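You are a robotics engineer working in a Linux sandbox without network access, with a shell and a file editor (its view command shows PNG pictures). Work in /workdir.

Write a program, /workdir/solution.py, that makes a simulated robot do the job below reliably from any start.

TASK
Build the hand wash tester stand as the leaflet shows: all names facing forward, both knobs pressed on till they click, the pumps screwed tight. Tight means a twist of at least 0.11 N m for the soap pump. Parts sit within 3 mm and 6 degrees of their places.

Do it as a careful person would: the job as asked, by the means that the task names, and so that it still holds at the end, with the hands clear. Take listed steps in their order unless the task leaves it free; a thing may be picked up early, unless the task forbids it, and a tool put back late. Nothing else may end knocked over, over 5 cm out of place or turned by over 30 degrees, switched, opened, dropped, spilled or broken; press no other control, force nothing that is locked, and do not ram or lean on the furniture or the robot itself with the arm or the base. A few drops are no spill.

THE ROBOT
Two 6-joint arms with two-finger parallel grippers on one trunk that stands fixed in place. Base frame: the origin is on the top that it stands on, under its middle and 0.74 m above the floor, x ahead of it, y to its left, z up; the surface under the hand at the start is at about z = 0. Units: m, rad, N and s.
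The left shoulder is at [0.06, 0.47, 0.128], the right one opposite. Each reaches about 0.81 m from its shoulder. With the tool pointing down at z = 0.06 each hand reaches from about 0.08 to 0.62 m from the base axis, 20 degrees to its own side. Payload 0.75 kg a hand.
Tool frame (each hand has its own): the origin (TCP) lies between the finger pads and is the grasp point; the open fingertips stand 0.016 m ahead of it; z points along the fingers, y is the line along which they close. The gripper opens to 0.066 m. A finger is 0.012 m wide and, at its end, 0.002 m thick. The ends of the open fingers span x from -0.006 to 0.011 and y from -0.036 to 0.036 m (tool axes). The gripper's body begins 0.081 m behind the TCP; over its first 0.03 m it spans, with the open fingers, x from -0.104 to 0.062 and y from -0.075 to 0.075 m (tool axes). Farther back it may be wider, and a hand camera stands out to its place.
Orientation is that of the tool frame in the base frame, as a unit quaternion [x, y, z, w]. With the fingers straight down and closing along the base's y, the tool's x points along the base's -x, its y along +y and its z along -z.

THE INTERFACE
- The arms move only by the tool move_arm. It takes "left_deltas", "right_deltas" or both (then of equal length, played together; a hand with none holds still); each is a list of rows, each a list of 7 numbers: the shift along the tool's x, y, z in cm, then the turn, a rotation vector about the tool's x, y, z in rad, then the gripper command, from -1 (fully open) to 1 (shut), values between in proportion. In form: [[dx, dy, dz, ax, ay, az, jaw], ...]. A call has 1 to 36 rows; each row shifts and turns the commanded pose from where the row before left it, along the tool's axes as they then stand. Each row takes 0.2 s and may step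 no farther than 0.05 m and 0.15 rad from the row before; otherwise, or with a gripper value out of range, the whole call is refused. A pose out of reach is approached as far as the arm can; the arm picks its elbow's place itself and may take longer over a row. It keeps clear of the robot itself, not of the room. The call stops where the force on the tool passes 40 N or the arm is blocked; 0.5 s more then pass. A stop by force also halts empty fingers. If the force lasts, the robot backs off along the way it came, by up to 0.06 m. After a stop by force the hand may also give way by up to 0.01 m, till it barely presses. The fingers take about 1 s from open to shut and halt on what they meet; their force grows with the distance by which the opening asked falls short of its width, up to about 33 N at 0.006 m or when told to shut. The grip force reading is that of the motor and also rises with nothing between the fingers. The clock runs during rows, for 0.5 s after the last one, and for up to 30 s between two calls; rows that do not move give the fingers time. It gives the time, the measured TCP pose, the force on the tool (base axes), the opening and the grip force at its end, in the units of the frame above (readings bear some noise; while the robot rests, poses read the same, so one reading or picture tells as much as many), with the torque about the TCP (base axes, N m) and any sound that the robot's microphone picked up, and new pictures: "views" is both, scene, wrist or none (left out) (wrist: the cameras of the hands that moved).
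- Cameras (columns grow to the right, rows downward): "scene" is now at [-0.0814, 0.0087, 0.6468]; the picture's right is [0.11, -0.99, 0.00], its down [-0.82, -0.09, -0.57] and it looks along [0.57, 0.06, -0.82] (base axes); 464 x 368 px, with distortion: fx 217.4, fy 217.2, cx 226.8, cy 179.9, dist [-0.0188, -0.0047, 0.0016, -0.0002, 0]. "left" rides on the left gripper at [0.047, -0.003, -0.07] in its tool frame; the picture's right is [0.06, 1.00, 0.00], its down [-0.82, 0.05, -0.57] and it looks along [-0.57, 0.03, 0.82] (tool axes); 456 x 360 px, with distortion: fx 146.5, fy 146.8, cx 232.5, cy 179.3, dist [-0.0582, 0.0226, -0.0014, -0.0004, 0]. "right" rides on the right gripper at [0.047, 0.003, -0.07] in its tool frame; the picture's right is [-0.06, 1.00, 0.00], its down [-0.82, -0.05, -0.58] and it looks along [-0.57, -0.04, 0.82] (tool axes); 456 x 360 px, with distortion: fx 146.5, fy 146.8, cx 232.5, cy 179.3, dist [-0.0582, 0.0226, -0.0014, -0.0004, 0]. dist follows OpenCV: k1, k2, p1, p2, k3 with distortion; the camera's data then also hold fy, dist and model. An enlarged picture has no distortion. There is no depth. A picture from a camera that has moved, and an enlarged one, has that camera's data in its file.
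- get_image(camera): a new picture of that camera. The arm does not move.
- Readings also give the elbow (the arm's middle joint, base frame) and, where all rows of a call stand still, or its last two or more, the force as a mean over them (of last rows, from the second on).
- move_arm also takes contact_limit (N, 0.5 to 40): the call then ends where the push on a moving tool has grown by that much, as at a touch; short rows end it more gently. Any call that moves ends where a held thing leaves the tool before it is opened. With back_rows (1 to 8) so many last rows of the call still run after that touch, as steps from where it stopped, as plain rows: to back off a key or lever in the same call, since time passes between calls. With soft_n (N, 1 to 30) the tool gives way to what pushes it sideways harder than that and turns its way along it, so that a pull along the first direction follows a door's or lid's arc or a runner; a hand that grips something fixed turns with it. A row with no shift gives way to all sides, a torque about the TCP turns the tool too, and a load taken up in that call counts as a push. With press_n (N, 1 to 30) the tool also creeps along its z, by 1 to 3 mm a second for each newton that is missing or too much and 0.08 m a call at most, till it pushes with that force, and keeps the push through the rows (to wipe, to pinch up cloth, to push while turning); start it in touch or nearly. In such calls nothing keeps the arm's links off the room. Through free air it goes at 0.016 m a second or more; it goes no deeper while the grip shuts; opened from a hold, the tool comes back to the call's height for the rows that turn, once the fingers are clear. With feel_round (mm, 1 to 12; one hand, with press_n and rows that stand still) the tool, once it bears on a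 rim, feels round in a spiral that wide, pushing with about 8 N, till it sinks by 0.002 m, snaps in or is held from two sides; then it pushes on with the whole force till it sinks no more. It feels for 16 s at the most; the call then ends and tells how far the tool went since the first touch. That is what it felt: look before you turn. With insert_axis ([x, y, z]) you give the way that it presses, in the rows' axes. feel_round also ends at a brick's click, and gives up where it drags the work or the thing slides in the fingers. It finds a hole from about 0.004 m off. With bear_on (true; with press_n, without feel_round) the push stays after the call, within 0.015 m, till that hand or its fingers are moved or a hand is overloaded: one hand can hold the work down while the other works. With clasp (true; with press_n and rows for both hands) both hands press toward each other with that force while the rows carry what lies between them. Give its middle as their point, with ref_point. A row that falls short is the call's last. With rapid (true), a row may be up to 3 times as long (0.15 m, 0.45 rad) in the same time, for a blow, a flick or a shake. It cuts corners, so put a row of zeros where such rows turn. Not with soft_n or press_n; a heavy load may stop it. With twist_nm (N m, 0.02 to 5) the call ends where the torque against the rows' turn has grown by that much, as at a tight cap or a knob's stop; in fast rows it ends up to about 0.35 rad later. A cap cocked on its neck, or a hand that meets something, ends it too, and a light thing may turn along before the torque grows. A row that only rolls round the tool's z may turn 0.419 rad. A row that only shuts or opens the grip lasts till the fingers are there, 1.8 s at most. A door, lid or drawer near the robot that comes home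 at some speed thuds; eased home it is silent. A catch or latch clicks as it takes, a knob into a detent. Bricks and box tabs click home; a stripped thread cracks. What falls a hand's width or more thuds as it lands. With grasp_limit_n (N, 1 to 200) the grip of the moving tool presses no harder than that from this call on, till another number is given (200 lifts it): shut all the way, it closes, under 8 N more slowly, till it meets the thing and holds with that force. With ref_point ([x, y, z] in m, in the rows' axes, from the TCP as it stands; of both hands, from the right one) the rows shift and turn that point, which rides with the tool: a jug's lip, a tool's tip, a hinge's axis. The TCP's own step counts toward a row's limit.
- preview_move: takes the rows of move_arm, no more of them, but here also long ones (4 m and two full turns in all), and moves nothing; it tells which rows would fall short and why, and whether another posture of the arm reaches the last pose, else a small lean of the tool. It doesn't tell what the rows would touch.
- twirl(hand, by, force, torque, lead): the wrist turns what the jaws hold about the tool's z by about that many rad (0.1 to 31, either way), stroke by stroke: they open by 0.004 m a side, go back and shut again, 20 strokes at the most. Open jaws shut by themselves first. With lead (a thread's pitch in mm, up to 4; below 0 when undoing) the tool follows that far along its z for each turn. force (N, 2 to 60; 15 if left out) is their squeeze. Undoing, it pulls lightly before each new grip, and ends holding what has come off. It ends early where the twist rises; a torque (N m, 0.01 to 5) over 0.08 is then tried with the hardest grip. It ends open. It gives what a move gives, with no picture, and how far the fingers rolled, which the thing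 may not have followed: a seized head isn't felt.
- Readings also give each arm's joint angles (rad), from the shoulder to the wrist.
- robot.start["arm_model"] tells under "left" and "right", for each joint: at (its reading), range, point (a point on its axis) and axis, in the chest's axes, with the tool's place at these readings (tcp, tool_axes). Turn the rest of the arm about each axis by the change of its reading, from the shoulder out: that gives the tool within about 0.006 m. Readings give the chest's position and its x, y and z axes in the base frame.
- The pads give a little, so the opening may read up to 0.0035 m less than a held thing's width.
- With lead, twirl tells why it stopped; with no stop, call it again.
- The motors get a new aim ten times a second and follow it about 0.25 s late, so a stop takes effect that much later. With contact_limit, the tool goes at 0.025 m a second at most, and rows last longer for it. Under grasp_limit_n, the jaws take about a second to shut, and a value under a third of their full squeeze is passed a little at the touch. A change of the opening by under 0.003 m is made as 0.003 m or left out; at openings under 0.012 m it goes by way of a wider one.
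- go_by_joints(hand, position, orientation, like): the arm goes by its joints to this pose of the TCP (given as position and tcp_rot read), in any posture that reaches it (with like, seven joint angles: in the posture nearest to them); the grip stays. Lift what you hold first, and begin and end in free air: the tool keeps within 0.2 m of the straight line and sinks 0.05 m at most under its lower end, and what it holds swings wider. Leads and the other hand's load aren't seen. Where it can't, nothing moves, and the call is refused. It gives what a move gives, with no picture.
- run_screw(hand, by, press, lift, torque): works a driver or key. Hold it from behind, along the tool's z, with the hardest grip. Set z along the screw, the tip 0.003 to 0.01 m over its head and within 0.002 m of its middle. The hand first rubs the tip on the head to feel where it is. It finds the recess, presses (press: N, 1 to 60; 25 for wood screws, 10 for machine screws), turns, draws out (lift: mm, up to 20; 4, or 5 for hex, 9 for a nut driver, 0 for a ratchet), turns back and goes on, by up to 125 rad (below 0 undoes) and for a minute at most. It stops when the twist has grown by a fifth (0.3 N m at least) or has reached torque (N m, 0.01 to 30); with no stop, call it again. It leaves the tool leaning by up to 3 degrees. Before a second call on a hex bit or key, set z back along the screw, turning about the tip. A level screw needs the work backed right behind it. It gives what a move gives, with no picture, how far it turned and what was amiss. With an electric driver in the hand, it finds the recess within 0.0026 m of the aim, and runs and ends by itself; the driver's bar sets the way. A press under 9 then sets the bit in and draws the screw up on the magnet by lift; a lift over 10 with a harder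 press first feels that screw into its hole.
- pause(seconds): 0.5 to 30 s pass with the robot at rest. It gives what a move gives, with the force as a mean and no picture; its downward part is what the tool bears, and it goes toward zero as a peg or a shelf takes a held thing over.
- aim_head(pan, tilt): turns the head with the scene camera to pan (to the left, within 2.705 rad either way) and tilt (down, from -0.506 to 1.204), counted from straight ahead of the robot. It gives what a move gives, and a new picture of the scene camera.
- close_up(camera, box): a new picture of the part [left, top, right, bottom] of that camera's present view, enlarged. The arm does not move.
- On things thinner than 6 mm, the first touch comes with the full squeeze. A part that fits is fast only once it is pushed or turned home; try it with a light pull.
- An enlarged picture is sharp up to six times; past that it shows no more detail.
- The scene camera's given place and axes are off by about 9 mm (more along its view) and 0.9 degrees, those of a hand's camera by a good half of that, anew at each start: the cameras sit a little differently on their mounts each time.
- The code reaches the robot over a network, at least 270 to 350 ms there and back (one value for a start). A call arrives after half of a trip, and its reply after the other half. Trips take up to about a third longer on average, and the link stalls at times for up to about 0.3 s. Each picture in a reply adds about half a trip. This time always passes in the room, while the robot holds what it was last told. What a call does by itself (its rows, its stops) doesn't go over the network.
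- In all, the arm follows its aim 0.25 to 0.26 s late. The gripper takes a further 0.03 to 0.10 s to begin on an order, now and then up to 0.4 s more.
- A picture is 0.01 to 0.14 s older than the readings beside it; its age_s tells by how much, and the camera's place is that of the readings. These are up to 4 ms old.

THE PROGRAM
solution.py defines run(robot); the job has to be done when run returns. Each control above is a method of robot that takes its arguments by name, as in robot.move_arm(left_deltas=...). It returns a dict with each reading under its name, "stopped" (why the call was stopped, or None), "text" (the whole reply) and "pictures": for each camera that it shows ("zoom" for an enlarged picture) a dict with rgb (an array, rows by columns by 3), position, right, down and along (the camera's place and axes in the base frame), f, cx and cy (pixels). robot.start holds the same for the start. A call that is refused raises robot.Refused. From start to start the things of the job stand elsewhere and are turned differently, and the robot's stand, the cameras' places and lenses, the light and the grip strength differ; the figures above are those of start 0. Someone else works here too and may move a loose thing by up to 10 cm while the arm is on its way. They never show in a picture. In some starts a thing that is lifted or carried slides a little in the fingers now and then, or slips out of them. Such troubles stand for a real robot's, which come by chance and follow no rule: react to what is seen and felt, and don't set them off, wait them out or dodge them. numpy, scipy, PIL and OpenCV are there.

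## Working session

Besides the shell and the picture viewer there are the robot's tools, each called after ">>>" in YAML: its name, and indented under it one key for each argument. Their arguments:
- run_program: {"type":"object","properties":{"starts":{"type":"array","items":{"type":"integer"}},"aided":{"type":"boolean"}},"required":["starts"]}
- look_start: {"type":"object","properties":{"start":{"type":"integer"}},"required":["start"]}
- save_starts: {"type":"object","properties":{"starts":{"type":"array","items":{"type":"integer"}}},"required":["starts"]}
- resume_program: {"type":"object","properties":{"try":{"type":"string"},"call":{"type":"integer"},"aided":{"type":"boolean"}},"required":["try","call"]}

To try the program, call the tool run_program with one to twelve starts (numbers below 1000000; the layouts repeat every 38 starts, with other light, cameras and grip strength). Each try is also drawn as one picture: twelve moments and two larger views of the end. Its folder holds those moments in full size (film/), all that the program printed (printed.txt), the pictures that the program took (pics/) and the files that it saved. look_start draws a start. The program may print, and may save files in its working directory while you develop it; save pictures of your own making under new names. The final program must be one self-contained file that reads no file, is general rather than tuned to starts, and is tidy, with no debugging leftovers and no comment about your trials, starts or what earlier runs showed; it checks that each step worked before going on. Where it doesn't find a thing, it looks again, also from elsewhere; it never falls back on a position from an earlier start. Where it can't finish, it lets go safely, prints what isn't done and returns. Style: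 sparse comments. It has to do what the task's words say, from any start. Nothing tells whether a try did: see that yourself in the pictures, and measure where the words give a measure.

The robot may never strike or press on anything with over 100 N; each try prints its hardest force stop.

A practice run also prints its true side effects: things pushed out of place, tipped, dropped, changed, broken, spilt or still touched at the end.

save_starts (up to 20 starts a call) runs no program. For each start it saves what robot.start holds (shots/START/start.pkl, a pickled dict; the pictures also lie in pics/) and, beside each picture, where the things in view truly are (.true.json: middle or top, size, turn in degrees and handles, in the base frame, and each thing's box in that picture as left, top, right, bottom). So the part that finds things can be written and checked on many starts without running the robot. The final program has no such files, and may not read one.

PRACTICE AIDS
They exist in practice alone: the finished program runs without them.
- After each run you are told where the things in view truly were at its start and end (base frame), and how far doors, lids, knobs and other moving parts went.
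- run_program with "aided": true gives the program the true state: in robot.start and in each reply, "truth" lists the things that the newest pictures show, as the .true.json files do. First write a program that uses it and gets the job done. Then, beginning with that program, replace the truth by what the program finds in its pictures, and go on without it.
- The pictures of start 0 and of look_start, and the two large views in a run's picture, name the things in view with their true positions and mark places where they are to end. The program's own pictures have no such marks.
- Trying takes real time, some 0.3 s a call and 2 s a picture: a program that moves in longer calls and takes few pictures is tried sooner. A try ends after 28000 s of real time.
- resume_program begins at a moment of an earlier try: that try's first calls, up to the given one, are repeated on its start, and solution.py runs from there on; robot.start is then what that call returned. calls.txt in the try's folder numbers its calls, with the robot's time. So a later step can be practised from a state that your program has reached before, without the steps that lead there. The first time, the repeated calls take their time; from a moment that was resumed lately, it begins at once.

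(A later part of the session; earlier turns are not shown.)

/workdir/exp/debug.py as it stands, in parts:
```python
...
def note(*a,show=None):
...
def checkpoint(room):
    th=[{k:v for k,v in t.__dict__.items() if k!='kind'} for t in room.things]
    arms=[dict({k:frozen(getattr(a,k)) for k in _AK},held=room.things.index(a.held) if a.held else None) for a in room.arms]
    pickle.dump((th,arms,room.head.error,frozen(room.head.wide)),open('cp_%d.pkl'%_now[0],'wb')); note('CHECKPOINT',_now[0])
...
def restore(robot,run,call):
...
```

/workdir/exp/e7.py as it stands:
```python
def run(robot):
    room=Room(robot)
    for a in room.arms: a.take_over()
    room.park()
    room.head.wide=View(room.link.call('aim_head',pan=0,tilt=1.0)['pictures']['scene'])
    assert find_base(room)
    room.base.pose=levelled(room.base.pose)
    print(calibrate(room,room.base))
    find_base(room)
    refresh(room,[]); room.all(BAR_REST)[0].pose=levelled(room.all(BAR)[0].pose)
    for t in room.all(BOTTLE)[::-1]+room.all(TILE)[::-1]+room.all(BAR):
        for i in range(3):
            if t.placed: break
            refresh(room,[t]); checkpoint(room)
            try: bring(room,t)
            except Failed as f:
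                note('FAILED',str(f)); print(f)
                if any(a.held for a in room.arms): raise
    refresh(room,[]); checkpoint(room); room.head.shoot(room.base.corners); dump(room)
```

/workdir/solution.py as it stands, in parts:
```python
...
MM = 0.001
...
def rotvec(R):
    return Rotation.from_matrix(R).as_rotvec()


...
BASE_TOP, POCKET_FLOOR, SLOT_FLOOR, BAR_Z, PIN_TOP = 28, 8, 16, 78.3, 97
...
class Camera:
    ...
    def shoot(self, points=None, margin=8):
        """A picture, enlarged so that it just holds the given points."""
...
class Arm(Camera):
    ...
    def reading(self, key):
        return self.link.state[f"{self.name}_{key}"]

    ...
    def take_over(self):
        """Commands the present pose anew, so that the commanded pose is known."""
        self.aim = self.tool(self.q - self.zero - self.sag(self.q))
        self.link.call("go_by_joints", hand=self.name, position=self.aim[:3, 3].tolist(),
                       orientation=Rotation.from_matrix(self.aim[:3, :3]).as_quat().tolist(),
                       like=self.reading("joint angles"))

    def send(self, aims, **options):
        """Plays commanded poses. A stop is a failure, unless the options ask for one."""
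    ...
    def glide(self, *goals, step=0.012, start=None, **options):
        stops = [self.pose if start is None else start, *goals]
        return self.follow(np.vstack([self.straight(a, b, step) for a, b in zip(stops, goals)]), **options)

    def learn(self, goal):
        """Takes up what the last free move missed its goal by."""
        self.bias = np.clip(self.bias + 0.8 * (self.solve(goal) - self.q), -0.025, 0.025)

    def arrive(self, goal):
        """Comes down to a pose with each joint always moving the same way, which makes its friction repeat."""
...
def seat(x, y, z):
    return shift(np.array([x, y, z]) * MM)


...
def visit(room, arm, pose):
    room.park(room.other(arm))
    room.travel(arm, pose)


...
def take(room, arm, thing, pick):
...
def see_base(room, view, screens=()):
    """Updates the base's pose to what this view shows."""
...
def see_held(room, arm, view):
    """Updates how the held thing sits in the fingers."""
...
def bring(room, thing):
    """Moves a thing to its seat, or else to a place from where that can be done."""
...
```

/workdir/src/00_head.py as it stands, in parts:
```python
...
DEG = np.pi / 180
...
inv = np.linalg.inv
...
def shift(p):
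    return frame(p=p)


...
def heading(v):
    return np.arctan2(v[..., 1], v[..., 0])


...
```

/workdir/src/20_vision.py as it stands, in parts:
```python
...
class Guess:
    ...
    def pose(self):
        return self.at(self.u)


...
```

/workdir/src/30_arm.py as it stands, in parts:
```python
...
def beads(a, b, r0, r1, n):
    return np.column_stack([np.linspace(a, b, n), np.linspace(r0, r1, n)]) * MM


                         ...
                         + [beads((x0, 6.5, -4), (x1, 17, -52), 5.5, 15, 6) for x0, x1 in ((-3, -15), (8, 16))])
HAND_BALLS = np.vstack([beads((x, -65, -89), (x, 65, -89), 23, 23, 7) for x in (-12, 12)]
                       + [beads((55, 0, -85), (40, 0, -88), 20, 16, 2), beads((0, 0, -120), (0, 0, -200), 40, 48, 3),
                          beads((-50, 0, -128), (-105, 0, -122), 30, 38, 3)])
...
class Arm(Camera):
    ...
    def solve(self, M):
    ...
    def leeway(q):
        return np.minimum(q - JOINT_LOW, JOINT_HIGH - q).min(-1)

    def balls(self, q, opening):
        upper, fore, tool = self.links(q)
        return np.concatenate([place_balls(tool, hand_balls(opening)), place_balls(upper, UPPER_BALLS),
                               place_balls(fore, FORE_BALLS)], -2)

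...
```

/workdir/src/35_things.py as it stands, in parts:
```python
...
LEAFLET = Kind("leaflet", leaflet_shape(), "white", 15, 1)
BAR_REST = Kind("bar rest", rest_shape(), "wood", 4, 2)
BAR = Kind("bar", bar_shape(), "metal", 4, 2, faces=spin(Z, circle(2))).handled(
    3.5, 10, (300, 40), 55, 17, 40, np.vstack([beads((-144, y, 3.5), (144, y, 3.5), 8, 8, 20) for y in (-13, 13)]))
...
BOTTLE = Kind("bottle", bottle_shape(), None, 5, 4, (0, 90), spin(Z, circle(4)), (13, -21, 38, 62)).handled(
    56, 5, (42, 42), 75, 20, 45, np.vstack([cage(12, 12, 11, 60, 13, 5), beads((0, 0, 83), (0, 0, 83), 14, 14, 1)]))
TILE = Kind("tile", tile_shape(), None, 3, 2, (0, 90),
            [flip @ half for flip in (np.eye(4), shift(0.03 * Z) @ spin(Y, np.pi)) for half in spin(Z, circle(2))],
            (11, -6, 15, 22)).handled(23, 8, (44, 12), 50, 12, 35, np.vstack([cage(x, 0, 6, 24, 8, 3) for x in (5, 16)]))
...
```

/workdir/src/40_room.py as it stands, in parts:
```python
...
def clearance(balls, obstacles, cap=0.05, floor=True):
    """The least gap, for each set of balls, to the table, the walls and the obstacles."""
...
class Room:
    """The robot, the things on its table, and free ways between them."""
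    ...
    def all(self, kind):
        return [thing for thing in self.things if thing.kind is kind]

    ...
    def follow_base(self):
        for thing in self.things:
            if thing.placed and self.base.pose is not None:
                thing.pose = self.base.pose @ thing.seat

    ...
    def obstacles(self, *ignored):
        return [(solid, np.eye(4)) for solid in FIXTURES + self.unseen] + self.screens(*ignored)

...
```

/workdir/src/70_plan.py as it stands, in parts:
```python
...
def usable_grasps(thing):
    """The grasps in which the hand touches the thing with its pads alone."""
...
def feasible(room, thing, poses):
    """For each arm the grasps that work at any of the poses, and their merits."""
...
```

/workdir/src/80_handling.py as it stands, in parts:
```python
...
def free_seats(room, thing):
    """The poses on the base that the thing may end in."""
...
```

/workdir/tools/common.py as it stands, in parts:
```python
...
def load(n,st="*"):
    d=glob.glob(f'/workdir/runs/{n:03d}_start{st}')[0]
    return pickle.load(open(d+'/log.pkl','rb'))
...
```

```bash
cd /workdir && cat > /tmp/b.py <<'E'
exec(open('/workdir/tools/dev.py').read())
import os; os.chdir('/tmp/w'); exec(open('/workdir/exp/debug.py').read())
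class R: start=pickle.load(open('/workdir/shots/4/start.pkl','rb'))
for st in (1,14):
  room=Room(R); room.unseen=[]
  for t,(n,p,ev) in zip(room.things,load(9,st)['things']): t.pose=p; t.evidence=ev
  t=room.all(BAR)[0]; print(t.pose[:3,3],heading(t.pose[:3,0])/DEG, room.base.pose[:3,3], room.all(LEAFLET)[0].pose[:3,3])
  for pick in usable_grasps(t):
    tool=t.pose@inv(BAR.grasps[pick])
    if tool[2,2]>-.1: continue
    for arm in room.arms:
      q = arm.solve(np.array([tool @ shift(-f * BAR.standoff * Z) for f in (0, 0.25, 0.55, 1)]+ [shift(f * .04*Z) @ tool for f in (0.5, 1)]))
      if arm.leeway(q).min()>-.1: print(pick,arm.name,tool[:3,2],q[0],arm.leeway(q),clearance(arm.balls(q,.054)*[1,1,1,1.15],room.obstacles(t))*1000)
E
python /tmp/b.py
```

```text
[0.43 0.01 0.01] 92.3801905315015 [0.32 0.02 0.  ] [0.53 0.03 0.  ]
0 left [-0. -0. -1.] [-0.89  0.99  0.64 -0.    1.51 -2.5 ] [ 0.18  0.18  0.14 -0.    0.18  0.09] [ 9.88 16.21 20.8  35.64 17.01 24.93]
1 right [-0.01  0.17 -0.99] [ 0.88  1.    0.63  0.12  1.39 -0.74] [0.17 0.19 0.21 0.16 0.18 0.09] [ 8.37 14.61 20.71 34.12 16.97 24.93]
2 right [-0.02  0.34 -0.94] [ 0.84  0.85  0.94  0.27  1.11 -0.86] [0.32 0.35 0.38 0.42 0.34 0.35] [ 8.29 12.59 20.62 31.12 16.94 24.94]
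3 right [-0.02  0.5  -0.87] [ 0.8   0.77  1.15  0.48  0.91 -1.05] [0.4  0.43 0.47 0.52 0.42 0.45] [ 6.97 12.5  17.16 21.22 16.28 24.09]
4 right [-0.03  0.64 -0.77] [ 0.76  0.73  1.3   0.77  0.78 -1.33] [0.44 0.47 0.52 0.58 0.47 0.5 ] [ 3.78  8.05 13.78  5.31 13.06 23.14]
33 left [ 0.02 -0.5  -0.86] [-0.76  0.67  1.35 -0.51  0.8  -2.07] [0.5  0.53 0.57 0.62 0.53 0.56] [ 4.73 11.66 17.51 27.63 14.83 23.91]
34 left [ 0.01 -0.34 -0.94] [-0.81  0.73  1.18 -0.28  0.98 -2.29] [0.44 0.47 0.5  0.55 0.46 0.48] [ 8.85 13.13 20.38 31.4  17.08 24.89]
35 left [ 0.   -0.18 -0.98] [-0.85  0.83  0.96 -0.12  1.22 -2.43] [0.34 0.36 0.39 0.42 0.36 0.37] [ 8.79 14.09 20.89 34.26 17.04 24.93]
73 left [ 0.   -0.18 -0.98] [-0.85  0.85  0.91 -0.12  1.24  0.7 ] [0.32 0.34 0.36 0.39 0.33 0.34] [ 8.74 14.58 20.87 34.09 17.02 24.94]
74 left [ 0.01 -0.34 -0.94] [-0.81  0.75  1.14 -0.27  1.    0.83] [0.42 0.45 0.49 0.53 0.45 0.47] [ 8.81 13.1  20.96 31.06 17.05 25.  ]
75 left [ 0.02 -0.5  -0.86] [-0.77  0.68  1.32 -0.5   0.81  1.05] [0.49 0.52 0.56 0.62 0.52 0.54] [ 6.89 13.17 17.49 27.64 16.24 24.07]
76 left [ 0.02 -0.64 -0.76] [-0.73  0.65  1.46 -0.83  0.68  1.37] [0.43 0.45 0.47 0.5  0.47 0.5 ] [ 4.74  9.05 16.15 16.32 13.06 23.13]
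105 right [-0.02  0.5  -0.87] [0.79 0.76 1.18 0.49 0.89 2.07] [0.41 0.44 0.48 0.54 0.44 0.46] [ 4.77  7.65 -0.57  2.52 14.48 14.47]
106 right [-0.02  0.34 -0.94] [0.83 0.83 0.99 0.28 1.09 2.26] [0.34 0.37 0.4  0.44 0.36 0.37] [ 8.24 12.55 17.1  31.46 16.91 24.91]
107 right [-0.01  0.17 -0.99] [0.88 0.96 0.71 0.12 1.35 2.39] [0.21 0.23 0.25 0.25 0.22 0.19] [ 8.32 14.13 20.69 34.29 16.94 24.94]
[0.44 0.04 0.01] 87.54357214936117 [0.31 0.06 0.  ] [0.52 0.07 0.  ]
0 left [-0. -0. -1.] [-0.84  0.9   0.81 -0.    1.43 -2.37] [0.27 0.28 0.29 0.27 0.28 0.29] [12.01 25.76 36.39 44.66 31.99 40.65]
2 right [ 0.01  0.34 -0.94] [ 0.87  1.    0.66  0.23  1.21 -0.71] [0.17 0.21 0.24 0.29 0.18 0.14] [10.79 23.71 33.6  43.59 30.79 38.87]
3 right [ 0.02  0.5  -0.87] [ 0.83  0.87  0.96  0.41  0.94 -0.88] [0.3  0.34 0.38 0.44 0.33 0.34] [10.44 22.36 30.73 39.32 26.85 36.17]
4 right [ 0.03  0.64 -0.77] [ 0.79  0.8   1.16  0.69  0.75 -1.14] [0.37 0.41 0.45 0.52 0.4  0.42] [10.3  20.09 25.77 25.34 25.4  35.72]
33 left [-0.02 -0.5  -0.87] [-0.69  0.66  1.37 -0.56  0.86 -1.9 ] [0.51 0.54 0.58 0.63 0.54 0.57] [10.94 22.84 27.46 42.36 29.43 37.4 ]
34 left [-0.02 -0.34 -0.94] [-0.74  0.7   1.23 -0.32  1.   -2.13] [0.47 0.49 0.52 0.57 0.49 0.51] [11.12 24.04 33.75 43.54 29.94 37.89]
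35 left [-0.01 -0.17 -0.98] [-0.79  0.78  1.05 -0.14  1.2  -2.28] [0.39 0.41 0.43 0.46 0.41 0.43] [11.48 25.02 36.79 44.96 31.48 40.46]
72 left [-0. -0. -1.] [-0.85  0.93  0.76 -0.    1.46  0.77] [0.24 0.25 0.25 0.19 0.25 0.25] [12.01 25.76 36.27 44.66 31.84 40.57]
73 left [-0.01 -0.17 -0.98] [-0.8   0.8   1.01 -0.14  1.22  0.85] [0.37 0.39 0.41 0.44 0.39 0.4 ] [11.31 24.85 36.68 44.92 31.31 40.68]
74 left [-0.02 -0.34 -0.94] [-0.75  0.72  1.2  -0.31  1.02  1.  ] [0.45 0.48 0.51 0.56 0.48 0.5 ] [10.78 23.69 33.61 44.23 30.78 38.85]
75 left [-0.02 -0.5  -0.87] [-0.7   0.67  1.35 -0.55  0.87  1.22] [0.5  0.54 0.57 0.62 0.53 0.56] [10.44 22.34 33.01 42.58 29.28 37.3 ]
76 left [-0.03 -0.64 -0.77] [-0.65  0.64  1.46 -0.84  0.79  1.5 ] [0.53 0.55 0.58 0.61 0.56 0.59] [10.3  20.82 28.52 39.   25.53 37.06]
105 right [ 0.02  0.5  -0.87] [0.82 0.85 1.01 0.42 0.92 2.24] [0.32 0.36 0.4  0.46 0.34 0.36] [-19.13 -25.9  -18.7    2.75 -19.14  -4.92]
106 right [ 0.01  0.34 -0.94] [0.86 0.96 0.73 0.23 1.18 2.41] [0.21 0.24 0.28 0.32 0.22 0.23] [-6.44 -5.14 10.37 33.64  1.93 21.93]
```

```bash
cd /workdir && cat > /tmp/b.py <<'E'
exec(open('/workdir/tools/dev.py').read())
import os; os.chdir('/tmp/w'); exec(open('/workdir/exp/debug.py').read())
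class R: start=pickle.load(open('/workdir/shots/4/start.pkl','rb'))
for st in (1,):
  room=Room(R); room.unseen=[]
  for t,(n,p,ev) in zip(room.things,load(9,st)['things']): t.pose=p; t.evidence=ev
  for t in room.all(BOTTLE)+room.all(TILE): t.placed=True
  room.follow_base()
  t=room.all(BAR)[0]; print(feasible(room,t,t.pose[None]).values(), t.crooked, room.all(BAR_REST)[0].pose)
  g=room.base.pose@free_seats(room,t); print(feasible(room,t,g).values())
  for pick in (34,35,2):
    tool=g[0]@inv(BAR.grasps[pick])
    for arm in room.arms:
      q = arm.solve(np.array([tool @ shift(-f * BAR.standoff * Z) for f in (0, 0.25, 0.55, 1)]+ [shift(f * .04*Z) @ tool for f in (0.5, 1)]))
      print(pick,arm.name,tool[:3,2],q[0],arm.leeway(q),clearance(arm.balls(q,.054)*[1,1,1,1.15],room.obstacles(t))*1000)
E
python /tmp/b.py
```

```text
dict_values([(array([], dtype=int64), array([], dtype=float64)), (array([], dtype=int64), array([], dtype=float64))]) False None
dict_values([(array([  0,   1,   2,   3,  33,  34,  35,  72,  73,  74,  75, 105, 106, 107]), array([-0.58, -0.64, -0.76, -0.93, -2.27, -0.64, -0.58, -0.58, -0.64, -0.76, -0.93, -2.27, -0.64, -0.58])), (array([  0,   1,   2,   3,  33,  34,  35,  72,  73,  74,  75, 105, 106, 107]), array([-1.16, -0.64, -0.76, -0.93, -2.27, -0.65, -0.59, -1.16, -0.64, -0.76, -0.93, -2.27, -0.65, -0.59]))])
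34 left [-0.02  0.34 -0.94] [-1.08  1.13  0.2   0.17  2.13  0.5 ] [-0.2 -0.2 -0.2 -0.2 -0.2 -0.2] [ 0.69  4.25  6.83 10.79 10.79  8.22]
34 right [-0.02  0.34 -0.94] [0.97 0.55 1.27 0.24 1.05 2.39] [0.58 0.57 0.57 0.57 0.56 0.55] [ 5.27  9.1  17.68 23.86 16.18 22.86]
35 left [-0.01  0.17 -0.98] [-1.06  0.86  0.67  0.08  1.76  0.47] [ 0.27  0.18  0.02 -0.2   0.18  0.05] [ 5.27 10.08 19.53 23.87 16.54 23.51]
35 right [-0.01  0.17 -0.98] [1.01 0.65 1.06 0.1  1.29 2.51] [0.46 0.46 0.46 0.46 0.46 0.45] [ 5.27 10.08 19.53 26.71 16.54 23.51]
2 left [ 0.02 -0.34 -0.94] [-0.95  0.46  1.42 -0.22  0.98  0.66] [0.71 0.74 0.77 0.81 0.73 0.75] [ 5.27  8.76 18.16 23.52 15.84 23.57]
2 right [ 0.02 -0.34 -0.94] [ 1.11  1.13  0.2  -0.2   2.11  2.55] [-0.2 -0.2 -0.2 -0.2 -0.2 -0.2] [-9.59 -2.16 -5.73  4.74 -1.36 -0.66]
```

```bash
cd /workdir && python - <<'E'
import json,glob,numpy as np
for s in range(20):
    f=glob.glob(f'shots/{s}/**/*scene*.true.json',recursive=True)[0]
    T=json.load(open(f)); T=T if isinstance(T,list) else T.get('things',T)
    d={t['name']:t for t in T}
    b=[t for t in T if t['name'].endswith('base')][0]; r=[t for t in T if t['name'].endswith('bar')][0]
    print(s,np.round(b['centre'][:2],3),round(b['yaw']),np.round(r['centre'][:2],3),round(r['yaw']),end=' | ')
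E
```

```text
0 [0.21  0.047] -39 [ 0.439 -0.004] -89 | 1 [0.317 0.016] -87 [0.424 0.015] -88 | 2 [ 0.303 -0.005] -90 [0.464 0.009] -88 | 3 [0.325 0.008] -95 [ 0.457 -0.012] -83 | 4 [0.319 0.011] -86 [ 0.447 -0.029] -86 | 5 [0.301 0.057] -90 [0.463 0.109] -93 | 6 [ 0.324 -0.025] -95 [ 0.446 -0.023] -98 | 7 [0.31  0.041] -93 [ 0.435 -0.01 ] -88 | 8 [ 0.318 -0.022] -83 [ 0.435 -0.005] -90 | 9 [0.241 0.015] 175 [0.453 0.002] -91 | 10 [0.313 0.035] -93 [0.439 0.061] -102 | 11 [ 0.325 -0.007] -93 [ 0.437 -0.005] -90 | 12 [0.264 0.02 ] -90 [ 0.443 -0.014] -93 | 13 [ 0.303 -0.005] -90 [ 0.452 -0.012] -92 | 14 [0.304 0.06 ] 90 [0.434 0.04 ] -93 | 15 [0.317 0.013] -89 [0.424 0.001] -87 | 16 [0.306 0.042] -95 [ 0.431 -0.024] -86 | 17 [ 0.312 -0.009] -91 [0.417 0.035] -87 | 18 [0.303 0.045] -90 [0.419 0.097] -98 | 19 [0.31 0.06] -84 [0.435 0.051] -89 | 
```

```bash
cd /workdir && python - <<'E'
p='src/30_arm.py'; s=open(p).read()
s=s.replace("""np.vstack([beads((x, -65, -89), (x, 65, -89), 23, 23, 7) for x in (-12, 12)]
""","""np.vstack([beads((x, -58, -94), (x, 58, -94), 17, 17, 8) for x in (-12, 12)]
                       + [beads((-19, y, -86), (19, y, -86), 8, 8, 3) for y in (-69, 69)]
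""")
open(p,'w').write(s)
E
timeout 550 python /tmp/a.py
```

```text
purple bottle left -0.1 20 20 0.1s | green bottle left -0.3 10 10 0.0s | yellow bottle left -1.0 20 20 0.0s | pink bottle left 0.5 0 0 0.0s | purple tile left -1.9 20 20 0.0s | green tile DETOUR left [0.18 0.13 0.  ] 0.9s | yellow tile DETOUR left [0.15 0.09 0.  ] 0.9s | pink tile DETOUR left [0.11 0.09 0.  ] 1.3s | bar left -1.8 10 10 0.0s | knob right -3.9 40 40 0.2s | knob right -2.1 20 20 0.1s | Traceback (most recent call last):
  File "/tmp/a.py", line 11, in <module>
    else: arm,pick,pose=plan_detour(room,t,takes,goals); print(t.name,'DETOUR',arm.name,pose[:3,3],'%.1fs'%(time.time()-t0),end=' | ')
                        ~~~~~~~~~~~^^^^^^^^^^^^^^^^^^^^
  File "/workdir/src/70_plan.py", line 102, in plan_detour
    raise Failed(f"no hand can take the {thing.name}")
Failed: no hand can take the pump
```

```bash
cd /workdir; cp /tmp/a.py tools/plan_test.py; cat src/*.py exp/debug.py exp/e7.py > solution.py
```

```text
(no output)
```

>>> run_program:
  starts: [4]
  aided: true

```text
start 4: the program crashed; ended at 499 s after 174 calls; force stops 1, the hardest at 40 N; side effects: tester bottle1 is still touched; picture: runs/010_start4/film.png
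truly, at the start (base frame, m): tester base middle [0.319, 0.011, 0.048], turned -86.0 degrees; pink tester bottle middle [0.506, 0.274, 0.047], turned -123.0 degrees; pink scent tile middle [0.277, 0.234, 0.015], turned -164.0 degrees; yellow tester bottle middle [0.583, 0.388, 0.047], turned 126.0 degrees; yellow scent tile middle [0.134, 0.235, 0.015], turned -175.0 degrees; green tester bottle middle [0.358, 0.386, 0.047], turned -39.0 degrees; green scent tile middle [0.131, 0.134, 0.015], turned -101.0 degrees; purple tester bottle middle [0.395, 0.225, 0.047], turned -23.0 degrees; purple scent tile middle [0.115, 0.024, 0.015], turned 142.0 degrees; locking bar middle [0.447, -0.029, 0.015], turned -86.0 degrees; soap pump middle [0.453, -0.367, 0.019], turned 77.0 degrees; soap pump middle [0.217, -0.097, 0.019], turned -55.0 degrees; soap pump middle [0.229, -0.252, 0.019], turned -143.0 degrees; soap pump middle [0.385, -0.38, 0.019], turned -143.0 degrees; locking knob middle [0.202, 0.046, 0.009], turned 50.0 degrees; locking knob middle [0.189, -0.194, 0.009], turned 79.0 degrees
truly, at the end (base frame, m): tester base middle [0.319, 0.011, 0.048], turned -86.0 degrees; pink tester bottle middle [0.506, 0.274, 0.047], turned -123.0 degrees; pink scent tile middle [0.277, 0.234, 0.015], turned -164.0 degrees; yellow tester bottle middle [0.333, 0.036, 0.116], turned -87.0 degrees; yellow scent tile middle [0.134, 0.235, 0.015], turned -175.0 degrees; green tester bottle middle [0.336, 0.017, 0.049], turned 93.0 degrees; green scent tile middle [0.131, 0.134, 0.015], turned -101.0 degrees; purple tester bottle middle [0.341, -0.078, 0.055], turned -87.0 degrees; purple scent tile middle [0.115, 0.024, 0.015], turned 142.0 degrees; locking bar middle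 [0.447, -0.029, 0.015], turned -86.0 degrees; soap pump middle [0.453, -0.367, 0.019], turned 77.0 degrees; soap pump middle [0.217, -0.097, 0.019], turned -55.0 degrees; soap pump middle [0.229, -0.252, 0.019], turned -143.0 degrees; soap pump middle [0.385, -0.38, 0.019], turned -143.0 degrees; locking knob middle [0.202, 0.046, 0.009], turned 50.0 degrees; locking knob middle [0.189, -0.194, 0.009], turned 79.0 degrees
True
stopped in row 13 (left hand): the force on the tool passed its limit at 40 N (the readings are from after the stop); the commanded pose is now the measured one
Traceback (most recent call last):
  File "solution.py", line 1694, in run
    try: bring(room,t)
         ~~~~~^^^^^^^^
  File "solution.py", line 1623, in bring
    insert(room, arm, seat)
    ~~~~~~^^^^^^^^^^^^^^^^^
  File "solution.py", line 1576, in insert
    line_up(room, arm, seat)
    ~~~~~~~^^^^^^^^^^^^^^^^^
  File "solution.py", line 1561, in line_up
    arm.arrive(goal @ above @ inv(arm.grasp))
    ~~~~~~~~~~^^^^^^^^^^^^^^^^^^^^^^^^^^^^^^^
  File "solution.py", line 740, in arrive
    self.follow(np.vstack([self.straight(self.pose, top, 0.008)[:-1], up - np.outer([7, 7, 3], way) * 1e-3,
    ~~~~~~~~~~~^^^^^^^^^^^^^^^^^^^^^^^^^^^^^^^^^^^^^^^^^^^^^^^^^^^^^^^^^^^^^^^^^^^^^^^^^^^^^^^^^^^^^^^^^^^^
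  File "solution.py", line 714, in follow
    return self.send(aims + aims[-1:] * dwell + [self.tool(self.command(last))], **options)
           ~~~~~~~~~^^^^^^^^^^^^^^^^^^^^^^^^^^^^^^^^^^^^^^^^^^^^^^^^^^^^^^^^^^^^^^^^^^^^^^^
  File "solution.py", line 700, in send
    raise Failed(reply["stopped"])
<run_path>.Failed: stopped in row 13 (left hand): the force on the tool passed its limit at 40 N (the readings are from after the stop); the commanded pose is now the measured one
```

```bash
cd /workdir && grep -n "CHECKPOINT" runs/010_start4/debug.txt | head -1; sed -n '/CHECKPOINT/,$p' runs/010_start4/debug.txt | cut -c1-230
```

```text
47:[83 265s] CHECKPOINT 83
[83 265s] CHECKPOINT 83
[83 265s] bring purple bottle left 0.081 [ 0.32 -0.13 -0.94] [ 0.02 -0.34 -0.94]
[85 269s]#24 measure purple bottle 0.958 1.0 [-1.97 -0.02  0.57  0.15  0.7  -0.08]
[87 275s] at grasp [ 1.51  0.67  0.19  0.38 -0.14 -0.28]
[88 277s] gripped purple bottle 40.9 32.5
[91 284s]#25 held purple bottle [0.66, 0.37] 81 [ 0.75 -0.29 -0.32 -0.19 -0.14 -0.41]
[91 284s]#26 base 0.97 96 [1.04 0.27 0.48 0.03 0.19 0.05] [0.38 0.42 0.52 0.42 0.45 0.27]
[91 284s] miss 2.047
[93 290s] arrive [-0.06  1.78 -0.3   0.29  0.17 -0.14] [-1.15  4.54 -2.91 -2.3   4.28  3.3 ]
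[94 293s] arrive [-0.06  0.5   1.42  0.07 -0.11 -0.26] [-2.56  6.37 -6.2  -1.48  0.48  0.41]
[95 293s]#27 held purple bottle [0.61, 0.4] 75 [ 0.09  0.01 -0.16 -0.12 -0.13 -0.07]
[95 293s]#28 base 0.947 89 [-0.06  0.62  0.2   0.01  0.11  0.14] [0.33 0.31 0.51 0.41 0.44 0.28]
[95 293s] miss 1.597
[96 297s] arrive [ 1.55 -0.95 -3.24 -0.09  0.1   0.22] [-2.65  8.01 -5.3  -2.22 -2.67 -2.99]
[97 301s] arrive [-1.3   1.2  -2.8   0.4   0.11  0.13] [-4.16  0.92 -0.93 -0.65  0.7  -2.01]
[98 304s] arrive [ 0.42 -1.24  1.99 -0.33 -0.11 -0.42] [ -2.74   2.93 -10.9   -3.02   3.58   1.04]
[99 304s]#29 held purple bottle [0.6, 0.32] 74 [ 0.03 -0.    0.09 -0.05  0.08 -0.08]
[99 304s]#30 base 0.937 89 [ 0.04 -0.19 -0.23 -0.03 -0.05 -0.06] [0.33 0.3  0.52 0.41 0.44 0.27]
[99 304s] miss 2.659
[100 308s] arrive [ 0.23  1.49 -0.83  0.19  0.1   0.12] [-3.32  1.06 -3.18 -0.05  1.44 -5.44]
[101 311s] arrive [-0.95 -1.79  0.03 -0.39  0.    0.15] [-4.44  3.56 -9.44 -0.33  2.27 -4.94]
[102 315s] arrive [ 0.99 -0.48  2.99 -0.03 -0.33  0.01] [ -2.69   4.04 -11.48   1.62   9.02  -2.13]
[103 315s]#31 held purple bottle [0.61, 0.3] 75 [-0.12 -0.01 -0.2   0.03  0.27 -0.  ]
[103 315s]#32 base 0.915 86 [-0.22  0.08 -0.05  0.03 -0.04 -0.05] [0.33 0.34 0.53 0.41 0.44 0.28]
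[103 315s] miss 3.139
[104 319s] arrive [ 0.02  0.84 -5.15  0.42  0.28 -0.16] [-2.28  2.82 -1.38 -2.67  3.04 -0.42]
[105 322s] arrive [0.59 0.97 1.28 0.02 0.1  0.27] [-3.27 -2.74 -3.36 -1.28  2.99 -3.94]
[106 326s] arrive [-0.59  0.26 -0.01 -0.08  0.13  0.03] [-4.66 -0.37 -4.31 -1.09  1.05 -1.12]
[107 326s]#33 held purple bottle [0.63, 0.57] 77 [ 0.08  0.01  0.04 -0.04 -0.22 -0.05]
[107 326s]#34 base 0.936 88 [ 0.18  0.22  0.03 -0.04  0.05 -0.02] [0.33 0.29 0.49 0.41 0.44 0.28]
[107 326s] miss 0.964
[108 328s] down 16.75 [-0.18  0.61 18.27  0.11 -0.16 -0.18] [-2.6, 5.4, -2.0] None
[109 330s] down 10.5 [-0.65 -1.92 16.   -0.41 -0.02 -0.18] [-3.1, 5.5, 1.3] None
[110 332s] down 4.25 [-0.67 -1.89 15.81 -0.56 -0.   -0.01] [-0.9, 2.1, 9.1] None
[111 334s] down -2.0 [-0.7  -1.96  1.68 -0.14 -0.14 -0.34] [0.3, -0.3, 0.9] None
[117 345s]#35 measure pink bottle 0.752 1.0 [-0.03 -0.01 -0.04 -0.03  0.01  0.03]
[117 345s] CHECKPOINT 117
[119 349s]#36 measure green bottle 0.786 1.0 [ 0.41 -1.58  0.17  0.15 -0.21  0.41]
[122 358s]#37 measure green bottle 0.914 1.0 [-0.13  3.27 -1.32 -0.22  0.13  0.08]
[122 358s] bring green bottle left 0.461 [ 0.14 -0.11 -0.98] [ 0.01 -0.17 -0.98]
[125 370s]#38 measure green bottle 1.0 1.0 [-0.52 -3.34  1.87 -0.29 -0.15 -0.24]
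[127 376s] at grasp [0.99 0.92 0.12 0.03 0.23 0.35]
[128 378s] gripped green bottle 40.9 32.8
[131 386s]#39 held green bottle [0.73, 0.52] 80 [-0.37 -0.07 -0.53  0.08 -0.84 -0.01]
[131 386s]#40 base 1.0 159 [-0.65 -1.12 -0.43 -0.11 -0.04 -0.12] [0.35 0.33 0.42 0.16 0.42 0.09]
[131 386s] miss 2.195
[133 392s] arrive [ 2.63 -0.49  2.92 -0.42 -0.45  0.18] [-2.85 -5.65 -0.13  1.71 -6.7  -3.68]
[134 395s] arrive [ 0.34 -0.53  1.03 -0.35 -0.05  0.06] [-4.84 -3.55  3.18 -0.57 -3.78 -3.15]
[135 399s] arrive [ 1.01 -0.44 -0.83  0.21  0.04 -0.12] [-5.53 -1.47  1.62  1.57  0.16 -3.62]
[136 399s]#41 held green bottle [0.58, 0.62] 62 [-0.26  0.15 -0.41 -0.23 -2.96 -0.73]
[136 399s]#42 base 0.941 177 [-0.13  0.28  0.34 -0.07 -0.03  0.04] [0.25 0.34 0.37 0.14 0.39 0.08]
[136 399s] miss 3.752
[137 403s] arrive [-0.63  1.64 -0.63  0.08  0.07 -0.04] [-6.18 -7.47 10.46  0.69 -5.65 -5.28]
[138 406s] arrive [-1.55 -0.45  1.18 -0.07 -0.06  0.13] [-6.87 -3.44  1.85  1.38 -2.71 -7.09]
[139 409s] arrive [ 1.29 -0.33  0.9  -0.17 -0.01  0.04] [-4.26 -0.13 -0.94  0.21 -1.31 -2.52]
[140 409s]#43 held green bottle [0.49, 0.46] 52 [ 0.08  0.11 -0.48 -0.09  0.01 -0.5 ]
[140 409s]#44 base 0.961 173 [ 0.18  0.19 -0.28 -0.01  0.07  0.01] [0.25 0.44 0.37 0.15 0.39 0.08]
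[140 409s] miss 1.591
[141 413s] arrive [-1.09  1.17 -1.69  0.23  0.13 -0.22] [-6.05 -1.17  2.93  1.68 -2.22 -3.94]
[142 417s] arrive [-1.71 -0.43  1.02  0.08  0.04  0.27] [-5.77 -0.15 -2.9   2.1  -1.46 -6.99]
[143 420s] arrive [ 1.13 -0.9   0.65 -0.09 -0.02 -0.05] [-2.83  1.69 -3.19  0.32 -3.37  0.45]
[144 420s]#45 held green bottle [0.68, 0.69] 71 [-0.2   0.25 -0.57 -0.43  0.27 -0.87]
[144 420s]#46 base 0.982 165 [-0.05 -0.11  0.36  0.06  0.02  0.  ] [0.24 0.4  0.36 0.15 0.38 0.08]
[144 420s] miss 1.68
[145 424s] arrive [ 0.22  0.78  0.2   0.07 -0.01 -0.15] [-3.75 -1.54  4.04  0.96 -6.37 -0.99]
[146 427s] arrive [-0.36 -0.33 -1.99  0.06  0.18 -0.  ] [-4.65 -0.42  2.76  0.99 -7.28 -3.95]
[147 427s]#47 held green bottle [0.78] 82 [ 0.02  0.17 -0.02 -0.55  0.29 -0.52]
[147 427s]#48 base 0.969 154 [-0.11 -0.55 -0.42  0.02 -0.07 -0.05] [0.28 0.4  0.48 0.19 0.39 0.1 ]
[147 427s] miss 0.962
[148 430s] down 16.75 [-0.64 -2.43 20.33 -0.47 -0.22 -0.09] [0.8, -2.7, 1.1] None
[149 432s] down 10.5 [-0.9  -4.2  20.33 -1.04 -0.3   0.09] [0.9, 0.7, 3.5] None
[150 434s] down 4.25 [-0.94 -5.05 20.32 -1.6  -0.4   0.11] [-1.8, 1.4, 7.3] None
[151 435s] down -2.0 [-0.47 -7.41 20.14 -2.18 -0.5   0.13] [-3.4, 2.9, 11.3] None
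[157 446s]#49 measure base 0.835 0.84 [-0.15  0.18 -0.03  0.21 -0.21  0.07]
[157 446s] CHECKPOINT 157
[159 451s]#50 measure yellow bottle 0.933 1.0 [-2.37 -0.07 -1.48  0.33 -0.03  1.43]
[162 461s]#51 measure yellow bottle 0.876 0.877 [-0.58  4.45  1.9  -0.25  0.16  0.44]
[162 461s] bring yellow bottle left 0.48 [ 0. -0. -1.] [ 0.  0. -1.]
[165 472s]#52 measure yellow bottle 0.982 1.0 [-1.66 -3.12 -0.94 -0.03 -0.18 -0.84]
[167 478s] at grasp [-0.25 -0.21  0.36  0.03 -0.08 -0.02]
[168 480s] gripped yellow bottle 40.9 33.1
[172 492s]#53 held yellow bottle [0.9] 96 [-0.02 -0.35 -0.44 -0.23 -0.19 -0.03]
[172 492s]#54 base 0.932 136 [ 0.11  0.28  0.2   0.    0.2  -0.11] [0.41 0.32 0.51 0.3  0.45 0.16]
[172 492s] miss 4.948
[174 499s]    >> move_arm {} stops so far: 1, the hardest at 40 N | stopped in row 13 (left hand): the force on the tool passed its limit at 40 N (the readings are from after the stop); the commanded pose is now the measured one
[174 499s] FAILED stopped in row 13 (left hand): the force on the tool passed its limit at 40 N (the readings are from after the stop); the commanded pose is now the measured one
```

View /workdir/runs/010_start4/film.png

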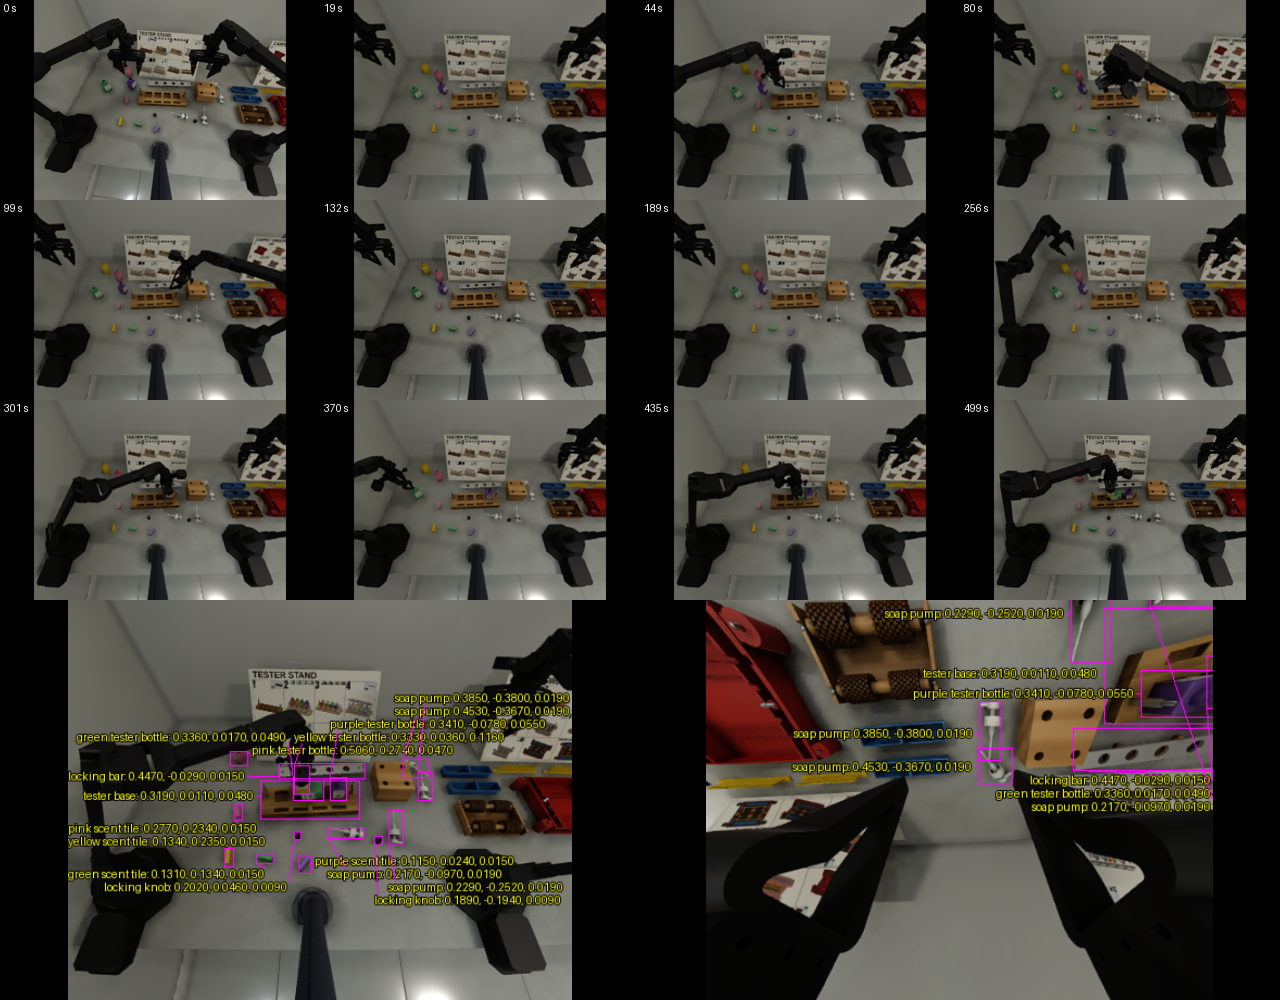

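```bash
cd /workdir
sed -n 110,120p runs/010_start4/calls.txt | cut -c1-150; cat > exp/e8.py <<'E'
def run(robot):
    room=restore(robot,'010_start4',117)
    t=room.all(BOTTLE)[2]
    global insert
    def insert(room,arm,seat):
        thing,kind=arm.held,arm.held.kind
        tool_at=lambda h,d=(0,0): room.base.pose@seat@shift((d[0]*MM,d[1]*MM,h))@inv(arm.grasp)
        def where(tag): 
            M=inv(room.base.pose@seat)@arm.pose@arm.grasp; note(tag,M[:3,3]/MM,rotvec(M[:3,:3])/DEG,arm.reading('contact_force'))
        visit(room,arm,tool_at(kind.hover)); v=arm.shoot(); see_base(room,v,see_held(room,arm,v)); checkpoint(room)
        for d,r in (((0,0),6),((3,0),6),((0,3),6),((-3,-3),6),((3,-3),10),((-3,3),10)):
            arm.glide(tool_at(.035,d),step=.005); arm.learn(tool_at(.035,d))
            arm.glide(tool_at(.022,d),start=tool_at(.035,d),step=.003); where('before %s'%(d,))
            arm.send([arm.aim]*3,press_n=10,feel_round=r,insert_axis=(-arm.pose[2,:3]).tolist()); where('felt')
            if d==(0,0): note(room.link.state['text'])
            arm.take_over(); where('taken over')
            arm.glide(shift(.025*Z)@arm.pose,tool_at(kind.hover),step=.005); v=arm.shoot(); see_base(room,v,see_held(room,arm,v))
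        raise SystemExit
    try: bring(room,t)
    except SystemExit: pass
E
cat src/*.py exp/debug.py exp/e8.py > solution.py
```

```text
110 332.0 s move_arm
111 333.9 s move_arm
112 335.3 s move_arm
113 337.5 s move_arm
114 340.5 s move_arm
115 345.4 s move_arm
116 345.8 s get_image
117 346.3 s close_up
118 349.4 s move_arm
119 349.8 s close_up
120 353.0 s move_arm
```

>>> resume_program:
  try: "010_start4"
  call: 117
  aided: true

```text
start 4: the program ran to its end; ended at 511 s after 47 calls; force stops 0; side effects: tester bottle2 is still touched; picture: runs/011_start4/film.png
truly, at the start (base frame, m): tester base middle [0.319, 0.011, 0.048], turned -86.0 degrees; pink tester bottle middle [0.506, 0.274, 0.047], turned -123.0 degrees; pink scent tile middle [0.277, 0.234, 0.015], turned -164.0 degrees; yellow tester bottle middle [0.583, 0.388, 0.047], turned 126.0 degrees; yellow scent tile middle [0.134, 0.235, 0.015], turned -175.0 degrees; green tester bottle middle [0.358, 0.386, 0.047], turned -39.0 degrees; green scent tile middle [0.131, 0.134, 0.015], turned -101.0 degrees; purple tester bottle middle [0.395, 0.225, 0.047], turned -23.0 degrees; purple scent tile middle [0.115, 0.024, 0.015], turned 142.0 degrees; locking bar middle [0.447, -0.029, 0.015], turned -86.0 degrees; soap pump middle [0.453, -0.367, 0.019], turned 77.0 degrees; soap pump middle [0.217, -0.097, 0.019], turned -55.0 degrees; soap pump middle [0.229, -0.252, 0.019], turned -143.0 degrees; soap pump middle [0.385, -0.38, 0.019], turned -143.0 degrees; locking knob middle [0.202, 0.046, 0.009], turned 50.0 degrees; locking knob middle [0.189, -0.194, 0.009], turned 79.0 degrees
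truly, at the end (base frame, m): tester base middle [0.319, 0.012, 0.048], turned -86.0 degrees; pink tester bottle middle [0.506, 0.274, 0.047], turned -123.0 degrees; pink scent tile middle [0.277, 0.234, 0.015], turned -164.0 degrees; yellow tester bottle middle [0.583, 0.388, 0.047], turned 126.0 degrees; yellow scent tile middle [0.134, 0.235, 0.015], turned -175.0 degrees; green tester bottle middle [0.339, -0.019, 0.101], turned -87.0 degrees; green scent tile middle [0.131, 0.134, 0.015], turned -101.0 degrees; purple tester bottle middle [0.34, -0.077, 0.055], turned -87.0 degrees; purple scent tile middle [0.115, 0.024, 0.015], turned 142.0 degrees; locking bar middle [0.447, -0.029, 0.015], turned -86.0 degrees; soap pump middle [0.453, -0.367, 0.019], turned 77.0 degrees; soap pump middle [0.217, -0.097, 0.019], turned -55.0 degrees; soap pump middle [0.229, -0.252, 0.019], turned -143.0 degrees; soap pump middle [0.385, -0.38, 0.019], turned -143.0 degrees; locking knob middle [0.202, 0.046, 0.009], turned 50.0 degrees; locking knob middle [0.189, -0.194, 0.009], turned 79.0 degrees
```

```bash
cd /workdir && sed -n '/CHECKPOINT/,$p' runs/011_start4/debug.txt | sed "s/'insert_axis[^}]*}//" | cut -c1-420; sed -n '114,136p' runs/011_start4/calls.txt | tr '\n' ';'
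```

```text
[128 374s] CHECKPOINT 128
[130 379s] before (0, 0) [-1.25 -1.24 21.81] [-0.1  -0.22  0.01] [-0.3, 0.1, -0.5]
[131 389s]    >> move_arm {'press_n': 10, 'feel_round': 6,  the left tool went since the first touch: [-0.0013, 0.0055, -0.0187] | stopped in row 3 (left hand): it sank and bears again, or is held from two sides; the commanded pose is now the measured one
[131 389s] felt [0.01 0.13 0.33] [-2.03 -1.45 -0.25] [0.8, -3.8, 4.4]
[131 389s] time_s: 388.7
left_position: [0.3371, -0.0102, 0.0659]
left_tcp_rot: [0.726, -0.682, 0.075, 0.053]
left_contact_force: [0.8, -3.8, 4.4]
left_mean force: [1.35, -1.58, 7.1]
left_torque: [0.27, 0.22, -0.02]
left_grip_width: 0.0409
left_gripper_force: 32.6
left_joint angles: [1.025, 0.646, 0.0, 1.161, 0.066, 1.164, 2.635]
left_elbow: [0.178, 0.275, 0.332]
right_position: [0.3571, -0.4338, 0.2865]
right_tcp_rot: [-0.026, 0.999, -0.015, -0.014]
right_contact_force: [-1.1, -0.1, 0.1]
right_mean force: [-0.03, -0.08, -0.13]
right_torque: [0.02, 0.05, 0.0]
right_grip_width: 0.066
right_gripper_force: 0.0
right_joint angles: [0.14, -0.162, 0.0, 1.557, -0.028, 1.778, 0.08]
right_elbow: [0.0702, -0.469, 0.4341]
left joints allow a turn about the tool's z of: [5.585, -0.349]
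the left tool went since the first touch: [-0.0013, 0.0055, -0.0187]
chest position: [-0.0001, 0.0, 0.128]
chest axes: [[1.0, 0.0, 0.0], [0.0, 1.0, 0.0], [0.0, 0.0, 1.0]]
head pan, tilt: [-0.002, 0.998]
stopped in row 3 (left hand): it sank and bears again, or is held from two sides; the commanded pose is now the measured one
[132 390s] taken over [0.11 0.22 0.33] [-2.03 -1.45 -0.25] [0.1, -0.2, -0.7]
[134 393s]#5 held green bottle [0.65, 0.51] 71 [ 0.    0.12 -0.11  0.2  -1.6  -0.16]
[134 393s]#6 base 1.0 159 [ 0.32  0.11  0.17  0.03 -0.04 -0.03] [0.34 0.32 0.4  0.16 0.41 0.08]
[136 398s] before (3, 0) [ 2.61 -0.34 25.95] [-0.16 -0.1  -0.16] [-1.3, 1.8, -0.8]
[137 414s]    >> move_arm {'press_n': 10, 'feel_round': 6,  the left tool went since the first touch: [-0.0018, 0.0055, -0.0187] | stopped in row 3 (left hand): it sank and bears again, or is held from two sides; the commanded pose is now the measured one
[137 414s] felt [ 0.41  0.42 -0.39] [-2.25 -0.84 -0.25] [3.0, -3.0, 3.6]
[138 415s] taken over [ 0.33  0.6  -0.41] [-2.17 -0.76 -0.26] [-0.7, 1.3, -0.7]
[140 418s]#7 held green bottle [0.73, 0.73] 80 [ 0.29 -0.09 -0.23  0.03 -0.04 -0.22]
[140 418s]#8 base 0.969 155 [ 0.04 -0.21 -0.17  0.05  0.04  0.01] [0.35 0.36 0.43 0.17 0.42 0.08]
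[142 423s] before (0, 3) [ 1.25  1.4  24.14] [-0.41 -0.35  0.2 ] [-0.9, 1.9, -1.6]
[143 430s]    >> move_arm {'press_n': 10, 'feel_round': 6,  the left tool went since the first touch: [-0.0004, -0.0001, -0.0176] | stopped in row 3 (left hand): it sank and bears again, or is held from two sides; the commanded pose is now the measured one
[143 430s] felt [ 0.31 -0.61 -0.74] [-0.63 -0.49  0.01] [2.7, -2.4, 4.6]
[144 431s] taken over [ 0.31 -0.6  -0.64] [-0.63 -0.5  -0.08] [0.2, 0.0, -0.8]
[146 434s]#9 held green bottle [0.83] 91 [ 0.07 -0.01 -0.26  0.03 -0.99 -0.09]
[146 434s]#10 base 0.901 164 [-0.19  0.31 -0.13 -0.05 -0.02  0.03] [0.32 0.43 0.4  0.16 0.41 0.08]
[148 439s] before (-3, -3) [-0.52 -1.37 22.38] [-0.17 -0.06  0.02] [1.5, -2.1, 0.5]
[149 450s]    >> move_arm {'press_n': 10, 'feel_round': 6,  the left tool went since the first touch: [-0.0006, 0.0024, -0.0194] | stopped in row 3 (left hand): it sank and bears again, or is held from two sides; the commanded pose is now the measured one
[149 450s] felt [-0.   -1.42 -0.56] [-1.77 -0.65  0.92] [0.4, -0.8, 2.3]
[150 451s] taken over [-0.1  -1.32 -0.46] [-1.77 -0.65  0.92] [0.0, 1.2, 0.9]
[152 455s]#11 held green bottle [0.94] 102 [ 0.39  0.08 -0.29 -0.32 -2.07 -0.1 ]
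[152 455s]#12 base 1.0 172 [ 0.09 -0.25  0.03  0.01  0.02  0.01] [0.32 0.33 0.4  0.16 0.41 0.08]
[154 460s] before (3, -3) [ 0.95 -3.8  21.06] [-0.07 -0.12 -0.18] [-0.2, -1.7, -0.5]
[155 477s]    >> move_arm {'press_n': 10, 'feel_round': 10,  the left tool went since the first touch: [-0.0025, 0.0071, -0.0198] | stopped in row 3 (left hand): it sank and bears again, or is held from two sides; the commanded pose is now the measured one
[155 477s] felt [ 0.11 -0.84 -0.36] [-1.59 -0.09 -0.  ] [1.0, -2.0, 4.6]
[156 478s] taken over [ 0.26 -0.94 -0.37] [-1.59 -0.25  0.02] [-0.1, -0.4, -0.8]
[158 482s]#13 held green bottle [1.0] 106 [ 0.45 -0.04 -0.02 -0.2  -1.52 -0.16]
[158 482s]#14 base 0.951 193 [ 0.01  0.22 -0.07  0.02 -0.08 -0.  ] [0.29 0.36 0.32 0.15 0.39 0.08]
[160 486s] before (-3, 3) [-2.32  1.88 23.77] [-0.26 -0.28 -0.24] [-0.1, 1.0, -1.2]
[161 506s]    >> move_arm {'press_n': 10, 'feel_round': 10,  the left tool went since the first touch: [0.0, -0.0008, 0.0]
[161 506s] felt [-0.38 -0.86 -0.07] [-0.88 -0.75  1.17] [-2.7, 11.6, 10.2]
[162 507s] taken over [-0.32 -0.88 -0.09] [-0.8  -0.82  1.18] [0.2, -2.0, -0.5]
[164 510s]#15 held green bottle [1.0] 105 [ 0.81 -0.11  0.33 -0.35 -0.31  0.2 ]
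[164 510s]#16 base 0.965 191 [-0.46  1.35 -0.06 -0.08  0.06  0.15] [0.28 0.41 0.29 0.16 0.35 0.07]
114 340.5 s move_arm;115 345.4 s move_arm;116 345.8 s get_image;117 346.3 s close_up;118 347.9 s pause;119 351.2 s move_arm;120 351.7 s close_up;121 358.7 s move_arm;122 359.1 s close_up;123 362.7 s move_arm;124 364.6 s move_arm;125 366.3 s move_arm;126 368.7 s move_arm;127 374.0 s move_arm;128 374.4 s get_image;129 376.6 s move_arm;130 379.0 s move_arm;131 388.7 s move_arm;132 389.8 s go_by_joints;133 393.1 s move_arm;134 393.4 s get_image;135 395.7 s move_arm;136 398.0 s move_arm;
```

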